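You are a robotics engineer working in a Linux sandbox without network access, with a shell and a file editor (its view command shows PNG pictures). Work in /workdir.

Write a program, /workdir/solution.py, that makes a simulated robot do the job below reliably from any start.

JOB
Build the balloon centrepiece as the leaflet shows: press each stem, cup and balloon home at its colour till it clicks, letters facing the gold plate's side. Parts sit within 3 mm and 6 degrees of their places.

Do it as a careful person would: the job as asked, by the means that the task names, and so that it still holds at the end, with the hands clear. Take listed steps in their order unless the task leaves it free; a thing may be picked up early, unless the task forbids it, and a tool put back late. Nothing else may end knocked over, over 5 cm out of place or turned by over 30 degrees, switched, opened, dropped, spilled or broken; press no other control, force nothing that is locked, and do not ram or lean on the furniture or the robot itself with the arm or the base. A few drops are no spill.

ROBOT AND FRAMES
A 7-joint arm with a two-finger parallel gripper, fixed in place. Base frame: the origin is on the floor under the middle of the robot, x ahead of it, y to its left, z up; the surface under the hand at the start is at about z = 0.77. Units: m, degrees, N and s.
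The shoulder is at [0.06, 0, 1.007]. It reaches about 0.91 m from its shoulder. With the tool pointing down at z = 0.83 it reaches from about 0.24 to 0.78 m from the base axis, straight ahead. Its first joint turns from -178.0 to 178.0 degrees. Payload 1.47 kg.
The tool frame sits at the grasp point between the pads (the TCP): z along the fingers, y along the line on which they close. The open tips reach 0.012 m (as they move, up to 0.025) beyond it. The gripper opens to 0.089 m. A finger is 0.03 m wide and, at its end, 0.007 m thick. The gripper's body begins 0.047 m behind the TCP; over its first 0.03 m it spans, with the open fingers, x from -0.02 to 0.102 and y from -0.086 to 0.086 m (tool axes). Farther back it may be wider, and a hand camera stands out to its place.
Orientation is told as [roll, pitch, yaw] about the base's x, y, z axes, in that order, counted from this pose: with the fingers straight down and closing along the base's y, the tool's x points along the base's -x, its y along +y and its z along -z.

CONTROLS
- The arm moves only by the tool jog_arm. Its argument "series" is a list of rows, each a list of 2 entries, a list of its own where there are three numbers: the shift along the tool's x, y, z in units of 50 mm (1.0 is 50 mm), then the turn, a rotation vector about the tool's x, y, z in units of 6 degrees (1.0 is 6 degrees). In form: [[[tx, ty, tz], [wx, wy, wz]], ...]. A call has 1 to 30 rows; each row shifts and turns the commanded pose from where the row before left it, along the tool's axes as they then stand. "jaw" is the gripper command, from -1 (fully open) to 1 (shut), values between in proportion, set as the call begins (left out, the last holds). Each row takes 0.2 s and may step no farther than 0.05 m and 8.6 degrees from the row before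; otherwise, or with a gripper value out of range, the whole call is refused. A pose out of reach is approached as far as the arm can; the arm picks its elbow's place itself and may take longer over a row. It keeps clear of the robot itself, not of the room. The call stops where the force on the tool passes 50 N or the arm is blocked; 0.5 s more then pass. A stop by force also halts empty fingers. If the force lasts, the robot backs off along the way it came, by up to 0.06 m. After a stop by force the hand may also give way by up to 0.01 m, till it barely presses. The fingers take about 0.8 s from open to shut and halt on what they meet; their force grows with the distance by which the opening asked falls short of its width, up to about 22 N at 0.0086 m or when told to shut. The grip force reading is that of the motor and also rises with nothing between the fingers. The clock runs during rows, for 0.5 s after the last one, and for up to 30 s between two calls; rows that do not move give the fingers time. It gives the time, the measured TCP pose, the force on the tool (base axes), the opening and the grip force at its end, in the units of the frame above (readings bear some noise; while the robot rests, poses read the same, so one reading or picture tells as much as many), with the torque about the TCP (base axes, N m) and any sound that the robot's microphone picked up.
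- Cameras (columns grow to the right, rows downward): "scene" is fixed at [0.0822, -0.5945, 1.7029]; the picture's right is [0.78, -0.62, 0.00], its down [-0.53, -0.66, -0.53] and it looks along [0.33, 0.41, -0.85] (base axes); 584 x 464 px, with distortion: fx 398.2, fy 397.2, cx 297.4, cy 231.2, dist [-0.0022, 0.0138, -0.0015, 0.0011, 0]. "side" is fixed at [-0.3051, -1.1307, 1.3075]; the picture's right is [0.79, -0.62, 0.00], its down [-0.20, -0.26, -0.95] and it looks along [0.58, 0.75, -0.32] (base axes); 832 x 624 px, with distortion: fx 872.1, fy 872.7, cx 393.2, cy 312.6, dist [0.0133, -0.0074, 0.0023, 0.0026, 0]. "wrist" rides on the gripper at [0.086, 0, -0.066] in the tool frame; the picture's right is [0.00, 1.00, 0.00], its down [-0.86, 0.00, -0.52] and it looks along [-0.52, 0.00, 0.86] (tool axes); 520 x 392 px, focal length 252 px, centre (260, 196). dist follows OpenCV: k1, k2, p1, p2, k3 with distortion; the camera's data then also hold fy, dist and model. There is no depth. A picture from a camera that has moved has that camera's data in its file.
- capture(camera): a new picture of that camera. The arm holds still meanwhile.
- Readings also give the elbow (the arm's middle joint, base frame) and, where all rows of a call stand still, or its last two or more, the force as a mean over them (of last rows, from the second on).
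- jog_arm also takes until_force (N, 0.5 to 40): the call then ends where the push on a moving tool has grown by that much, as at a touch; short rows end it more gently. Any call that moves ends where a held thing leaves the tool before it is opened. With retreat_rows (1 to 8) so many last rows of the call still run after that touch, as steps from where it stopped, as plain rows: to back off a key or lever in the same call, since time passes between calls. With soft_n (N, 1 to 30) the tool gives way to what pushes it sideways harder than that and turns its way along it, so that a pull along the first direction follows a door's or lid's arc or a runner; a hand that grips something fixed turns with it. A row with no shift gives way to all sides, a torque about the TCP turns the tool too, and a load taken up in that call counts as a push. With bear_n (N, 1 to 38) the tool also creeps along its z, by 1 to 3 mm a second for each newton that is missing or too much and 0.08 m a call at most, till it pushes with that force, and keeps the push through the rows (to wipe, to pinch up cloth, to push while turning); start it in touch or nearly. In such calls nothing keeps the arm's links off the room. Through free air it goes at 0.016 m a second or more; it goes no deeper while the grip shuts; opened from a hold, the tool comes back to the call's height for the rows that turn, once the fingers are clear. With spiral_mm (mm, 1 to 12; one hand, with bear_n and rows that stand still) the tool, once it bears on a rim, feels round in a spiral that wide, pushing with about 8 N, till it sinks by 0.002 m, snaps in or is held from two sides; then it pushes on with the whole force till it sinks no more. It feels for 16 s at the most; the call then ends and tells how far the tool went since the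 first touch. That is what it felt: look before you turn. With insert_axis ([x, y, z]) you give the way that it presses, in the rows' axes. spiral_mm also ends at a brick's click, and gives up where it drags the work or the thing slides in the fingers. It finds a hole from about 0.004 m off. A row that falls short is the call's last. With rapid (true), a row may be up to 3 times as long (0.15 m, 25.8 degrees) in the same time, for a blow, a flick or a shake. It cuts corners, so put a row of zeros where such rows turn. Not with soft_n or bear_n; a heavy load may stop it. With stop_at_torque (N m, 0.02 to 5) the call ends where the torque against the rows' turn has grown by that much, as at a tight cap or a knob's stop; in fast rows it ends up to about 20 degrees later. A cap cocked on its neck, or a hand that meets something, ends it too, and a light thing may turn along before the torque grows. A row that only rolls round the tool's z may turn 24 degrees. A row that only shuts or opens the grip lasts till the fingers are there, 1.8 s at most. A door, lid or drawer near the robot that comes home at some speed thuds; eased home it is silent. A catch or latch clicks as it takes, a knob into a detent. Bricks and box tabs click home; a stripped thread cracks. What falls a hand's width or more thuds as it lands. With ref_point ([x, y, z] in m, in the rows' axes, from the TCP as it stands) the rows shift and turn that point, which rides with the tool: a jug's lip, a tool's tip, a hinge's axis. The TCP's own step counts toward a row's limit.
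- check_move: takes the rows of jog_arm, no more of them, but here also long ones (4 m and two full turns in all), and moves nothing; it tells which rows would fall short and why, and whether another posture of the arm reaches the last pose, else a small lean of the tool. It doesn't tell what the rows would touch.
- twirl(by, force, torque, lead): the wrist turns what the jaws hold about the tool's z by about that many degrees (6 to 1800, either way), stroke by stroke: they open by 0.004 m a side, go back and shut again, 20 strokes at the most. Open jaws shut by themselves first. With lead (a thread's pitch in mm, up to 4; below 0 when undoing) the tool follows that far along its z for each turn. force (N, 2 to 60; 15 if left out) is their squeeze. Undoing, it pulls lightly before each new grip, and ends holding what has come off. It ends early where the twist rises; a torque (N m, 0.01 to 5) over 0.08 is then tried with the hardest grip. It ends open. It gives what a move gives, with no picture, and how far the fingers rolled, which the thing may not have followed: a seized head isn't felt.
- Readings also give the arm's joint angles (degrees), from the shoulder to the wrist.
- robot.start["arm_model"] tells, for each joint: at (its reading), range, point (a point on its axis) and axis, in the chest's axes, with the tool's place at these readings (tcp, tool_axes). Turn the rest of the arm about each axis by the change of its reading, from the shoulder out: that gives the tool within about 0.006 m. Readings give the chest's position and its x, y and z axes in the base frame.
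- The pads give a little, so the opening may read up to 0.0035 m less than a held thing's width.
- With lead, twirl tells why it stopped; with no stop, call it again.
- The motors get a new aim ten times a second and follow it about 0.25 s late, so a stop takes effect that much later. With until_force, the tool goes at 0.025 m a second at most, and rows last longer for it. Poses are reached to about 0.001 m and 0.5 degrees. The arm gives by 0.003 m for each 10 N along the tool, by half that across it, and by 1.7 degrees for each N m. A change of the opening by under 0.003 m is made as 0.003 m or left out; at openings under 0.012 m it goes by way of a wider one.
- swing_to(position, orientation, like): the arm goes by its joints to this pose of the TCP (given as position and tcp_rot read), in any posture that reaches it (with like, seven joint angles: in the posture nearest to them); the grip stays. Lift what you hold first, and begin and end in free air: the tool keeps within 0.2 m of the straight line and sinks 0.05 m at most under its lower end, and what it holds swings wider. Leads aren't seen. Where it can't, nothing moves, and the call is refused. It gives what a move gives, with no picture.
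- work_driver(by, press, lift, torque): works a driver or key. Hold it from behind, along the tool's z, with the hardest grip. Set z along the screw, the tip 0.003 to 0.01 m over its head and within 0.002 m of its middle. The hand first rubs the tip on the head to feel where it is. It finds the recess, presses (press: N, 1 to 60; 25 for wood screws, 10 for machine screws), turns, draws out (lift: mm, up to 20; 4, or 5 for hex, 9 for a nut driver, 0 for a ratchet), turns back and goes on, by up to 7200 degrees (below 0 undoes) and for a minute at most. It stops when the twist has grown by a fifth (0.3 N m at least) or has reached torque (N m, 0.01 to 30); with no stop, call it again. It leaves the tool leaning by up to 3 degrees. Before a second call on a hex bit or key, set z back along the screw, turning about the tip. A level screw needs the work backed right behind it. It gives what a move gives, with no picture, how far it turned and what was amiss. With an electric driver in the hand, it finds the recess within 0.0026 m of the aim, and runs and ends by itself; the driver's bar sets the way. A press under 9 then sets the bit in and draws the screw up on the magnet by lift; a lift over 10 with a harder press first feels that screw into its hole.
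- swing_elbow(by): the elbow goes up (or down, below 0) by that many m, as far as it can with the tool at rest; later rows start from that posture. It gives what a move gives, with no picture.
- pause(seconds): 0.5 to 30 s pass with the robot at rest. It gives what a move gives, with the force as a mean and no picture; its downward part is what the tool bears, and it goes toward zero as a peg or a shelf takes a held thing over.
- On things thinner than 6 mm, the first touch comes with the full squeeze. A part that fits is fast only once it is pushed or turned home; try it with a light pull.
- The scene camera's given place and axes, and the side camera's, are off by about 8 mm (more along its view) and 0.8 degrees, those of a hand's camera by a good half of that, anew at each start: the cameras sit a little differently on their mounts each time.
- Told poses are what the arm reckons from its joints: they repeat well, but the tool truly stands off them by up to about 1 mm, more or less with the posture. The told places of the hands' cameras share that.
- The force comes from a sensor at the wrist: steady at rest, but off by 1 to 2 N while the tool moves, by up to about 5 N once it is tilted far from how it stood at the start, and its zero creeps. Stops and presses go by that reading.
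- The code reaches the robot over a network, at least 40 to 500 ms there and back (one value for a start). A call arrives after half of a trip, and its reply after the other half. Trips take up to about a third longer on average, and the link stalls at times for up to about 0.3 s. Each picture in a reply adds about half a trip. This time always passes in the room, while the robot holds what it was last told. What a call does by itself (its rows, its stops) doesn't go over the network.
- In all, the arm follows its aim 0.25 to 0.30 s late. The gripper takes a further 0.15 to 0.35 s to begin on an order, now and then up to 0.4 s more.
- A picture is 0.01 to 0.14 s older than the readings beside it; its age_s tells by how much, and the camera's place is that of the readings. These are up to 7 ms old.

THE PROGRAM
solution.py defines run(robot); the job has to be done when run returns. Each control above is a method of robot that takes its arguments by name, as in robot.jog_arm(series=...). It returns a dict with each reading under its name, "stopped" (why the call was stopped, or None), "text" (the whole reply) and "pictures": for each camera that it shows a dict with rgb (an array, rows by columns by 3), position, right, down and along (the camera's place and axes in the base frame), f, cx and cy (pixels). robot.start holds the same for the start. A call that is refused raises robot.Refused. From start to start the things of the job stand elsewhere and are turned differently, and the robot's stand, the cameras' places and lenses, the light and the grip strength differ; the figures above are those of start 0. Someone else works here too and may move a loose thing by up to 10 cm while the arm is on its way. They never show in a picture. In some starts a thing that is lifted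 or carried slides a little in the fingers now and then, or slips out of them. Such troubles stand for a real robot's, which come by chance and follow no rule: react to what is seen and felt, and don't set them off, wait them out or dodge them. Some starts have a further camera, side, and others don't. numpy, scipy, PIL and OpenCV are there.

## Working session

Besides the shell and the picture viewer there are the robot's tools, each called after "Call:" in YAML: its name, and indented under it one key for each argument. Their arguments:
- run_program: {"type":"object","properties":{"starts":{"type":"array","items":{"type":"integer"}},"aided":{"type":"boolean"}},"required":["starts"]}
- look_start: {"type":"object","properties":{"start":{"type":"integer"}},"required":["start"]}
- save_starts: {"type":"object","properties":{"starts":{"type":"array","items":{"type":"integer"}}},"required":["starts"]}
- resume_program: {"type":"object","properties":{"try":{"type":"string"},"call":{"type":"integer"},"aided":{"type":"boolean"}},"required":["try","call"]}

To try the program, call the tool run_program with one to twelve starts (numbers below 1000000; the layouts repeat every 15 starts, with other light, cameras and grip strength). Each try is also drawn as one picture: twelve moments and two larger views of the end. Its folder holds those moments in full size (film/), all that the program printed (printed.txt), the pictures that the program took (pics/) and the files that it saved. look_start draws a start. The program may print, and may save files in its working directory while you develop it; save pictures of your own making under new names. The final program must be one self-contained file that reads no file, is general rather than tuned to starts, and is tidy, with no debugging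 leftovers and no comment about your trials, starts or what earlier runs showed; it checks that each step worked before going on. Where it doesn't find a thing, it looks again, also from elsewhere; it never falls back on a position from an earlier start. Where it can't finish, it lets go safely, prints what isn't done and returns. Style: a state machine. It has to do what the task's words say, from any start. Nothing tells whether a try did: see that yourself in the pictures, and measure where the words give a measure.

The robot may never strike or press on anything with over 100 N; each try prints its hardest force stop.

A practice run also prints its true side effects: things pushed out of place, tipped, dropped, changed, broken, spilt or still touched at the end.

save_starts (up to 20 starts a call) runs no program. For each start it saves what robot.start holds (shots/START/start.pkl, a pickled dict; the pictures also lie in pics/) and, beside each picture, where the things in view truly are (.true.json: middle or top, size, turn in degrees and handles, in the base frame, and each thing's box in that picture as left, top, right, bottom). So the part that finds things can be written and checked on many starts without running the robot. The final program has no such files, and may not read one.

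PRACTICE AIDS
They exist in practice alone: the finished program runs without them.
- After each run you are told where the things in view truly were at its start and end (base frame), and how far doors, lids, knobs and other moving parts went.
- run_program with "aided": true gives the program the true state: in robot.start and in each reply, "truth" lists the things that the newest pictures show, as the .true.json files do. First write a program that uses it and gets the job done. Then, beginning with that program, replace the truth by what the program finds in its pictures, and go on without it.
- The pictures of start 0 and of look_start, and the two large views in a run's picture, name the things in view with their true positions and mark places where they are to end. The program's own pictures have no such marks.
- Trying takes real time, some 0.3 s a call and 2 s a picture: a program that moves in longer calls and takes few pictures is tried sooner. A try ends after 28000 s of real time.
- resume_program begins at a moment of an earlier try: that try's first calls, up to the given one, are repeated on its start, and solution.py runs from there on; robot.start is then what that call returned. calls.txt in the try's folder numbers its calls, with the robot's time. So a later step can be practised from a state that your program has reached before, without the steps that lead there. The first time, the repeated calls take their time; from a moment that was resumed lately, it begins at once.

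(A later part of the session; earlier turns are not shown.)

```bash
cd /workdir; cat src/70_job.py
```

```text
# ---------------------------------------------------------------------------------------------------
# Moving about and looking
# ---------------------------------------------------------------------------------------------------

def eye(distance, tilt, bearing=180):
    """An offset from what is looked at: so many degrees from straight above, toward this bearing."""
    return distance * (turn(UP, bearing * DEG) @ turn(EY, tilt * DEG))[:3, 2]


def yaw_of(part, weight):
    """How far a set balloon's face is turned from the weight's long side."""
    across = (inverse(weight) @ part.pose)[:3, 1]
    return np.arctan(-across[0] / across[1])


class Worker:
    """The robot together with what it knows of the table."""

    def __init__(self, robot):
        self.hand, self.arm = Hand(robot), Arm(robot.start)
        self.camera, self.room = Camera(), Room()
        self.camera.room = self.room
        self.parts = [Part(kind, colour) for kind in Kind for colour in range(5)]
        self.planner = Planner(self.arm, self.room, self.parts)
        self.part = self.grasp = None

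    def bulk(self):
        """The hand's opening, the balls of what it holds, and the parts that are no obstacles."""
        if self.grasp:
            return self.grasp.width, self.part.balls_at(inverse(self.grasp.tool)), [self.part]
        return round(np.clip(self.hand.width, 0, WIDE_OPEN), 3), None, []

    def travel(self, goal):
        """Swings to a posture along a free route, in pieces that keep near to straight lines."""
        path = self.planner.route(self.hand.joints, goal, *self.bulk())
        if path is None:
            raise Setback("there is no free route")
        pieces = list(zip(path, path[1:]))
        while pieces:
            start, end = pieces.pop(0)
            tools = self.arm.chain(np.linspace(start, end, 9))[0]
            places, size = tools[:, :3, 3], np.abs(end - start).max()
            straight = (size < 100 * DEG and places[:, 2].min() > places[[0, -1], 2].min() - 0.03
                        and norm(places - np.linspace(places[0], places[-1], 9), axis=1).max() < 0.12)
            if not (straight and self.hand.swing(tools[-1], end)):
                if size > 12 * DEG:
                    pieces[:0] = [(start, (start + end) / 2), ((start + end) / 2, end)]
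                else:
                    self.hand.settle(tools[4], tools[-1])
            self.follow_load()

    def follow_load(self):
        """Keeps a held part's pose up to date, and notices when the part is gone."""
        if self.grasp:
            if self.hand.width < self.grasp.width * 0.6 - MM:
                self.grasp = None
                raise Setback(f"the {self.part.name} has slipped out")
            self.part.pose = self.hand.pose @ inverse(self.grasp.tool)

    def view(self):
        fingers = [moved(self.hand.pose, corners) for corners in Gripper(self.bulk()[0]).fingers]
        return View(self.hand.picture(), self.camera, fingers)

    def look(self, target, *wishes):
        """Views of a point, each from about the wished offset and with the wished roll of the camera."""
        views = []
        if not self.grasp and self.hand.width < 0.08 and self.planner.gaps(
                self.hand.pose[None], WIDE_OPEN, self.planner.balls()).min() > 5 * MM:
            self.hand.jaws(WIDE_OPEN)
        for wish, roll in wishes:
            posture = self.planner.viewpoint(np.asarray(target, float), wish, roll, self.hand.joints, *self.bulk())
            if posture is not None:
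                self.travel(posture)
                views.append(self.view())
        return views

    def overview(self):
        """Views of the whole table from high up."""
        sides = np.array([0.36, 0.12, -0.12, -0.36]) * (1 if self.hand.pose[1, 3] > 0 else -1)
        return [view for side, tilt in zip(sides, (12, 5, 14, 12))
                for view in self.look([0.45 + 0.45 * np.tan(tilt * DEG), side, self.room.table], (eye(0.46, tilt), 0))]

    def look_around(self, target, distance):
        bearing = np.arctan2(target[1], target[0]) / DEG + 180
        return self.look(target, *[(eye(distance, tilt, bearing + aside), None)
                                   for tilt, aside in ((35, 75), (40, 0), (35, -75), (8, 180))])

    def assembly(self):
        """The shape of the weight's discs with the stems and cups that are home."""
        return Shape(DISCS.pieces + [(moved(part.home, corners), colour) for part in self.parts
                                     if part.mounted and part.kind is not Kind.BALLOON for corners, colour in part.shape.pieces])

    def fit_weight(self, views, guess, doubt):
        """Refits the weight, and with it the parts on it; tells whether the views show it there."""
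        others = [(part, part.pose) for part in self.parts
                  if part.pose is not None and (part.kind is Kind.BALLOON or not part.mounted)]
        covariance = spread([doubt, doubt, 0.3 * MM], [0.0005, 0.0005, doubt / 0.2])
        views = [view.without(others) for view in views]
        weight, _, share = fit(self.assembly(), guess, covariance, views, doubt + 2 * MM, shown=0.2)
        if share > 0.5:
            for part in self.parts:
                if part.mounted:
                    part.pose = weight @ inverse(self.room.weight) @ part.pose
            self.room.place_weight(weight)
        return share > 0.5

    def find_weight(self):
        """Looks for the weight around where it was."""
        views = self.look(self.room.weight[:3, 3], (eye(0.32, 40), None), (eye(0.4, 25, 120), None))
        if not self.fit_weight(views, self.room.weight, 2 * MM):
            guess = spot_weight(views + self.overview(), self.room.weight[2, 3])
            if guess is None or not self.fit_weight(views, guess, 5 * MM):
                raise Setback("the weight is not to be seen")

    def recheck(self, part, views):
        """Refits a loose part in new views, and forgets its pose if they show that it is gone."""
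        T, covariance, share = resting(part, part.pose, part.covariance + spread(1.5 * MM, 3 * DEG), views, self.room)
        in_frame, in_sight, matched = equations(part.shape, T, views, 0)[2][:3]
        if share > 0.6:
            part.pose, part.covariance = T, covariance
        elif in_sight > max(0.6 * in_frame, 30) and matched < 0.4 * in_sight:
            part.forget()
        return share > 0.6

    def search(self, views, low, high, least):
        """Takes up the missing parts that the views show within a box; they are sure if this share is matched."""
        missing = [part for part in self.parts if part.pose is None]
        known = [part for part in self.parts if part.pose is not None]
        low, high = np.r_[low[:2], self.room.table + 2 * MM], np.r_[high[:2], self.room.table + 0.16]
        for part, (T, covariance, share) in find_parts(missing, known, views, low, high, self.room).items():
            part.pose, part.covariance, part.sure = T, covariance, share > least

    def search_near(self, place, least):
        views = self.look_around(place, 0.22)
        for part in self.planner.loose():
            if norm(part.pose[:3, 3] - place) < 0.2 and part.sure:
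                self.recheck(part, views)
            elif norm(part.pose[:3, 3] - place) < 0.1 and views:
                part.forget()
        self.search(views, place - 0.2, place + 0.2, least)

    def hiding_places(self, part):
        """Places to look for a missing part: where it last was, where its colour shows, and then all over."""
        if part.pose is not None:
            yield part.pose[:3, 3]
        if part.last_place is not None:
            yield np.r_[part.last_place[:2], self.room.table + 0.02]
        views, low, step = self.overview(), np.r_[TABLE_LOW, self.room.table + 2 * MM], 4 * MM
        known = [(other, other.pose) for other in self.parts if other.pose is not None]
        shares = colour_shares(views, [unexplained(view, self.room, known) for view in views], low,
                               np.r_[(TABLE_HIGH - TABLE_LOW) / step, 30].astype(int), step)
        for places in itertools.islice(clumps(part, shares[part.colour], low, step, self.room), 3):
            yield places.mean(0)
        yield from (rack[:3, 3] + UP * 0.02 for rack in self.room.racks)
        yield from grid([self.room.front + 0.14, self.room.back - 0.16],
                        np.linspace(self.room.right + 0.12, self.room.left, 4), [self.room.table + 0.02])

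    def look_in_hand(self, view):
        """Measures how the held part sits between the pads, where it may have slid down or pivoted."""
        part, contact = self.part, self.grasp.contact
        pads = self.hand.pose @ inverse(self.grasp.tool) @ contact
        slides, pivots = np.vstack([[0, 0], grid(np.arange(-4, 17, 2) * MM, np.arange(-30, 31, 5) * DEG)]).T
        poses = pads @ shift(np.outer(slides, unit(-pads[2, :3] * [1, 0, 1]))) @ turn(EY, pivots) @ inverse(contact)
        background = [self.room.print_corners(), moved(self.room.weight, DISCS.pieces[part.colour][0])]
        background += [moved(other.pose, other.corners) for other in self.parts
                       if other.colour == part.colour and other.pose is not None and other is not part]
        part.pose = best_overlap(part, poses, view, background)
        adjoint = np.kron(np.eye(2), contact[:3, :3])
        adjoint[:3, 3:] = np.cross(contact[:3, 3], contact[:3, :3].T).T
        wobble = 0.01 if self.grasp.width < 0.02 else 0.03
        covariance = adjoint @ spread(np.array([1.2, 0.5, 1.2]) * MM, [wobble, 0.03, wobble]) @ adjoint.T
        T, _, share = fit(part.shape, part.pose, covariance, [view], 3 * MM, shown=0.3)
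        if share > 0.55:
            part.pose = T
        tool = inverse(part.pose) @ self.hand.pose
        self.grasp = dataclasses.replace(self.grasp, tool=tool, contact=pose(tool[:3, :3], contact[:3, 3]))

    def close_on(self, tool, width):
        """Goes in gently to a pose and shuts the fingers on something of this width."""
        self.hand.settle(backed(tool, 0.02), until_force=5)
        if self.hand.glide(tool, stride=2 * MM, until_force=4) > 3.5 * MM:
            raise Setback(f"something is in the way to the {self.part.name}")
        if self.hand.stopped:
            self.hand.glide(raised(self.hand.pose, 0.6 * MM))
        self.hand.jaws(0)
        if abs(self.hand.width - width) > 2 * MM + 0.04 * width:
            raise Setback(f"the {self.part.name} is not between the pads as it should be")

    def let_go(self, opening):
        self.grasp = None
        self.hand.jaws(opening)
        self.hand.glide(backed(self.hand.pose), stride=8 * MM)

    def insert(self, seat):
        """Lowers the held part into its hole, dabbing where the hole is likeliest; tells whether it went in."""
        hand, part, tool = self.hand, self.part, seat @ self.grasp.tool
        shifts = grid(*[np.arange(-6, 6.1, 0.25) * MM] * 2, [0])
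        belief, aside, lowest = 1 / (1 + np.sum(shifts ** 2, 1) / (3 * MM) ** 2) ** 2, np.zeros(3), np.inf
        hand.settle(raised(tool, part.depth + 5 * MM), stride=5 * MM, until_force=4)
        above = hand.pose
        for _ in range(24):
            over = shift(aside) @ raised(tool, above[2, 3] - tool[2, 3])
            hand.glide(above, over, shift(aside) @ raised(tool, -4 * MM), stride=1.3 * MM, until_force=3)
            self.follow_load()
            reached = hand.pose[:3, 3] - tool[:3, 3]
            if hand.clicks > part.clicks or (hand.stopped and reached[2] < 5.5 * MM):
                return True
            if not hand.stopped:
                return False
            on_slope, lowest = part.kind is Kind.BALLOON and reached[2] > lowest + 2 * MM, min(lowest, reached[2])
            distances = norm(shifts - reached * [1, 1, 0], axis=1)
            belief *= 1 - 0.95 * np.exp(-(distances / ((2.8 if on_slope else 1.2) * MM)) ** 4)
            belief *= 1 - 0.3 * np.exp(-(norm(shifts - aside, axis=1) / MM) ** 4)
            aside = shifts[ndimage.gaussian_filter(belief.reshape(49, 49), 2.5).argmax()]
            above = raised(hand.pose, 4 * MM)
        return False

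    def twist(self, part, angle):
        """Turns a set balloon about its peg."""
        plan = self.planner.twisting(part, angle, self.hand.joints)
        if plan is None:
            raise Setback(f"the {part.name} cannot be turned")
        tool, grasps, posture = plan
        self.hand.jaws(grasps.opening)
        self.travel(posture)
        self.close_on(tool, grasps.width)
        turns = part.pose @ turn(UP, np.linspace(0, angle, int(abs(angle) / (15 * DEG)) + 2)[1:]) @ inverse(part.pose)
        self.hand.glide(*(turns @ self.hand.pose))
        part.pose = turns[-1] @ part.pose
        self.let_go(grasps.opening)

    def measure_set(self, part, views):
        """Refits a part that stands in its place; tells whether the views show it there."""
        T, _, share = fit(part.shape, part.pose, spread(2 * MM, np.array([2, 2, 12]) * DEG), views, 6 * MM)
        if share > 0.5:
            part.pose = T
        return share > 0.5

    def is_set(self, part):
        """Whether a part stands in its hole, pressed or not."""
        between = inverse(self.room.weight @ part.home) @ part.pose
        return norm(between[:2, 3]) < 8 * MM and abs(between[2, 3]) < 12 * MM and between[2, 2] > 0.97


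# ---------------------------------------------------------------------------------------------------
# The job
# ---------------------------------------------------------------------------------------------------

LEAFLET_STEPS = ((Kind.STEM, range(5)), (Kind.CUP, range(5)), (Kind.BALLOON, (PINK, BLUE)),
                 (Kind.BALLOON, (ORANGE, PURPLE)), (Kind.BALLOON, (TEAL,)))
MOST_FAILURES, MOST_STATES = 9, 400


class State(enum.Enum):
    SURVEY, CHOOSE, FIND, PICK, SEAT, PARK, ALIGN, PRESS, INSPECT, RECOVER, GIVE_UP, DONE = range(12)


class Job(Worker):
    """The state machine.  Each state is the method of its name, and gives the next state."""

    def __init__(self, robot):
        super().__init__(robot)
        self.move, self.surveyed, self.setbacks = None, False, 0

    def run(self):
        state = State.SURVEY
        for count in itertools.count():
            if state is State.DONE:
                return
            try:
                state = getattr(self, state.name.lower())() if count != MOST_STATES else State.GIVE_UP
            except (Setback, self.hand.robot.Refused) as trouble:
                print(f"{state.name.lower()}: {trouble}")
                self.setbacks += 1
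                state = State.DONE if state is State.GIVE_UP else State.RECOVER if self.setbacks < 50 else State.GIVE_UP

    def survey(self):
        """Finds the weight, calibrates the camera on it, and maps the table and the parts."""
        hand, room = self.hand, self.room
        hand.glide(raised(hand.pose, max(room.table + 0.35 - hand.pose[2, 3], 0)), jaw=-1)
        high = self.overview()
        weight = spot_weight(high, room.table + WEIGHT_SIZE[2])
        if weight is None:
            raise Setback("the weight is not to be seen")
        doubt = spread([0.02, 0.02, 0.002], [0.001, 0.001, 0.05])
        weight, = calibrate(self.camera, [(DISCS, weight, doubt)], high, 0.014)
        balance_white(self.camera, weight, high)
        room.place_weight(weight)
        plan = Map(high, room.table + 3 * MM)
        room.find_racks(plan)
        room.find_bounds(plan)
        room.keep_above(0.165)
        first = np.sign(hand.pose[1, 3])
        racks = sorted((rack[:3, 3] + UP * 0.02 for rack in room.racks), key=lambda place: -first * place[1])
        views = high + self.look_around(racks[0], 0.27)
        views += self.look(weight[:3, 3], (eye(0.3, 35, 90 * first), -np.pi / 2 * first), (eye(0.27, 5), -np.pi / 2 * first),
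                           (eye(0.28, 30), 0), (eye(0.27, 5), np.pi / 2 * first), (eye(0.3, 35, -90 * first), np.pi / 2 * first))
        views += self.look_around(racks[1], 0.27)
        weight, = calibrate(self.camera, [(DISCS, weight, doubt)], views, 0.01)
        balance_white(self.camera, weight, views)
        room.table = weight[2, 3] - WEIGHT_SIZE[2]
        room.place_weight(weight)
        if not self.fit_weight(views, weight, MM):
            raise Setback("the views disagree about the weight")
        if not (room.find_racks(Map(views, room.table + 4 * MM)) and room.find_bounds(Map(high, room.table + 2 * MM))):
            raise Setback("the racks or the leaflet are not to be seen")
        self.search(views, TABLE_LOW, TABLE_HIGH, 0.76)
        self.surveyed = True
        return State.CHOOSE

    def choose(self):
        """Takes the next part of the leaflet's current step, or one that is in its way."""
        steps = ([part for part in self.parts if part.kind is kind and part.colour in colours and not part.mounted]
                 for kind, colours in LEAFLET_STEPS)
        wanted = next(filter(None, steps), None)
        if not wanted:
            return State.INSPECT
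        missing = [part for part in self.parts if part.pose is None and (part in wanted or not part.searches)]
        self.room.keep_above(max([part.top - part.foot + 0.02 for part in missing], default=0))
        for self.part in missing + [part for part in wanted if not part.sure]:
            return State.FIND
        for self.part in wanted:
            if self.is_set(self.part):
                return State.ALIGN
        self.planner.daring = min(min(part.failures for part in wanted) * 0.4 * MM, 1.6 * MM)
        self.move = self.planner.next_move(wanted, self.hand.joints)
        if self.move.part is None:
            raise Setback(f"the hand cannot get at the {self.part.name}")
        self.part = self.move.part
        return State.PICK

    def find(self):
        part = self.part
        part.searches += 1
        for tried, place in enumerate(self.hiding_places(part)):
            self.search_near(place, max(0.66 - 0.05 * tried, 0.55))
            if part.pose is not None and part.sure:
                return State.CHOOSE
        part.failures += 3
        raise Setback(f"the {part.name} is not to be found")

    def pick(self):
        hand, part, grasp, planned = self.hand, self.part, self.move.grasp, self.move.rest
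        if self.planner.gaps(hand.pose[None], grasp.opening, self.planner.balls()).min() > 3 * MM:
            hand.jaws(grasp.opening)
        self.travel(self.move.posture)
        if abs(hand.width - grasp.opening) > 2 * MM:
            hand.jaws(grasp.opening)
        part.pose, views = planned, [self.view()]
        for other in self.planner.loose(part):
            if norm(other.pose[:3, 3] - planned[:3, 3]) < 0.11:
                self.recheck(other, views)
        if not self.recheck(part, views):
            self.search_near(planned[:3, 3], 0.65)
            if part.pose is None or norm(part.pose[:3, 3] - planned[:3, 3]) > 3 * MM:
                return State.CHOOSE
            self.travel(self.move.posture)
            hand.jaws(grasp.opening)
        change = offset(planned @ grasp.contact, part.pose @ grasp.contact)
        if norm(change[:3]) > 4 * MM or norm(change[3:]) > 8 * DEG:
            return State.CHOOSE
        tool = part.pose @ grasp.tool
        lowest = [moved(T, Gripper(grasp.width).points)[:, 2].min() for T in (planned @ grasp.tool, tool)]
        self.close_on(raised(tool, max(lowest[0] - lowest[1] - 0.5 * MM, 0)), grasp.width)
        tool = inverse(part.pose) @ hand.pose
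        self.grasp = dataclasses.replace(grasp, tool=tool @ shift(EY * (inverse(tool) @ grasp.contact)[1, 3]))
        hand.glide(self.planner.lifting(part, self.grasp), stride=5 * MM)
        self.follow_load()
        return State.SEAT if self.move.direct else State.PARK

    def seat(self):
        """Carries the held part over its hole, measures both, and sets it in."""
        hand, part = self.hand, self.part
        part.clicks, misses = hand.clicks, 0
        for _ in range(5):
            plan = self.planner.setting(part, self.grasp, hand.joints)
            if plan is None:
                return State.PARK
            self.travel(plan[1])
            seat, view = inverse(self.room.weight) @ plan[0], self.view()
            planned = self.grasp.tool
            if not self.fit_weight([view], self.room.weight, 1.5 * MM):
                self.find_weight()
                continue
            self.look_in_hand(view)
            if norm(offset(planned, self.grasp.tool) * [1, 1, 1, 0.04, 0.04, 0.04]) > 4 * MM:
                continue
            if self.insert(self.room.weight @ seat):
                part.pose = self.room.weight @ seat
                self.let_go(self.grasp.opening)
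                return State.ALIGN
            hand.glide(raised(hand.pose, part.depth + 8 * MM), stride=5 * MM)
            misses += 1
            if misses == 2:
                break
        part.failures += 1
        return State.PARK

    def park(self):
        """Lays the held part down on free table."""
        part = self.part
        part.parkings += 1
        self.look_in_hand(self.view())
        plan = self.planner.parking(part, self.grasp, self.hand.joints)
        if plan is None:
            raise Setback(f"there is nowhere to lay the {part.name}")
        self.travel(plan[1])
        self.hand.glide(raised(plan[0] @ self.grasp.tool, -MM), stride=1.5 * MM, until_force=3)
        self.follow_load()
        self.let_go(self.grasp.opening)
        place = part.pose[:3, 3]
        part.covariance = spread(3 * MM, 10 * DEG)
        self.search_near(place, 0.65)
        return State.CHOOSE

    def align(self):
        """Turns a set balloon till its letter faces the weight's long side."""
        part = self.part
        for _ in range(4 if part.kind is Kind.BALLOON else 0):
            views = self.look(part.pose[:3, 3], (eye(0.2, 20), None))
            self.fit_weight(views, self.room.weight, MM)
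            if not (self.measure_set(part, views) and self.is_set(part)):
                raise Setback(f"the {part.name} does not stand in its cup")
            yaw = yaw_of(part, self.room.weight)
            if abs(yaw) < 2.5 * DEG:
                break
            self.twist(part, -yaw)
        return State.INSPECT if part.mounted else State.PRESS

    def press(self):
        """Presses the set part with the fingertips till it clicks."""
        hand, part = self.hand, self.part
        home = self.room.weight @ part.home
        part.pose = aimed(UP, part.pose[:3, 1], home[:3, 3])
        plan = self.planner.pressing(part, hand.joints)
        if plan is None:
            raise Setback(f"the {part.name} cannot be pressed")
        tool, opening, posture = plan
        hand.jaws(opening)
        self.travel(posture)
        hand.settle(raised(tool, 0.012), until_force=5)
        for force, depth in ((18, 0.017), (30, 0.028)):
            hand.glide(raised(tool, -depth), stride=MM, until_force=force)
            height = hand.pose[2, 3] - tool[2, 3]
            if hand.clicks > part.clicks or height < -6 * MM:
                break
        hand.glide(raised(hand.pose, 0.012), backed(raised(tool, 0.005), 0.05), stride=0.01)
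        if hand.clicks == part.clicks and not (abs(height) < 3 * MM and part.failures > 1):
            raise Setback(f"the {part.name} has not clicked")
        part.mounted = True
        print(f"{part.name} is home")
        return State.CHOOSE

    def inspect(self):
        """Checks that every part stands in its place, and that every letter faces the right way."""
        middle = self.room.weight[:3, 3] + UP * 0.12
        views = self.look(middle, (eye(0.27, 55), None), (eye(0.26, 25, 130), None), (eye(0.26, 25, 230), None))
        self.fit_weight(views, self.room.weight, MM)
        for self.part in self.parts:
            if self.part.kind is Kind.BALLOON and self.part.failures < MOST_FAILURES:
                if not self.measure_set(self.part, views) or abs(yaw_of(self.part, self.room.weight)) > 3.5 * DEG:
                    self.part.failures += 3
                    return State.ALIGN
        print("The centrepiece is built.")
        return State.DONE

    def recover(self):
        """Gets the hand clear after a setback, and looks again at what it was working on."""
        hand, part = self.hand, self.part
        if not self.surveyed:
            return State.SURVEY if self.setbacks < 4 else State.GIVE_UP
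        part.failures += 1
        if part.failures > MOST_FAILURES:
            return State.GIVE_UP
        if self.grasp:
            hand.glide(raised(hand.pose, 0.03), until_force=8)
            self.follow_load()
            return State.SEAT if self.move.direct and part.failures % 3 else State.PARK
        if self.planner.gaps(hand.pose[None], self.bulk()[0], self.planner.balls()).min() < 0.01:
            self.let_go(min(hand.width + 0.01, WIDE_OPEN))
        if part.pose is not None and not part.mounted:
            if self.is_set(part):
                self.find_weight()
            part.covariance = spread(2 * MM, 5 * DEG)
            self.search_near(part.pose[:3, 3], 0.65)
        return State.CHOOSE

    def give_up(self):
        left = [part.name for part in self.parts if not part.mounted]
        print("Not done:", ", ".join(left) or "the check of the finished piece")
        if self.grasp:
            self.park()
        self.hand.glide(raised(self.hand.pose, 0.05), until_force=8)
        return State.DONE


def run(robot):
    Job(robot).run()
```

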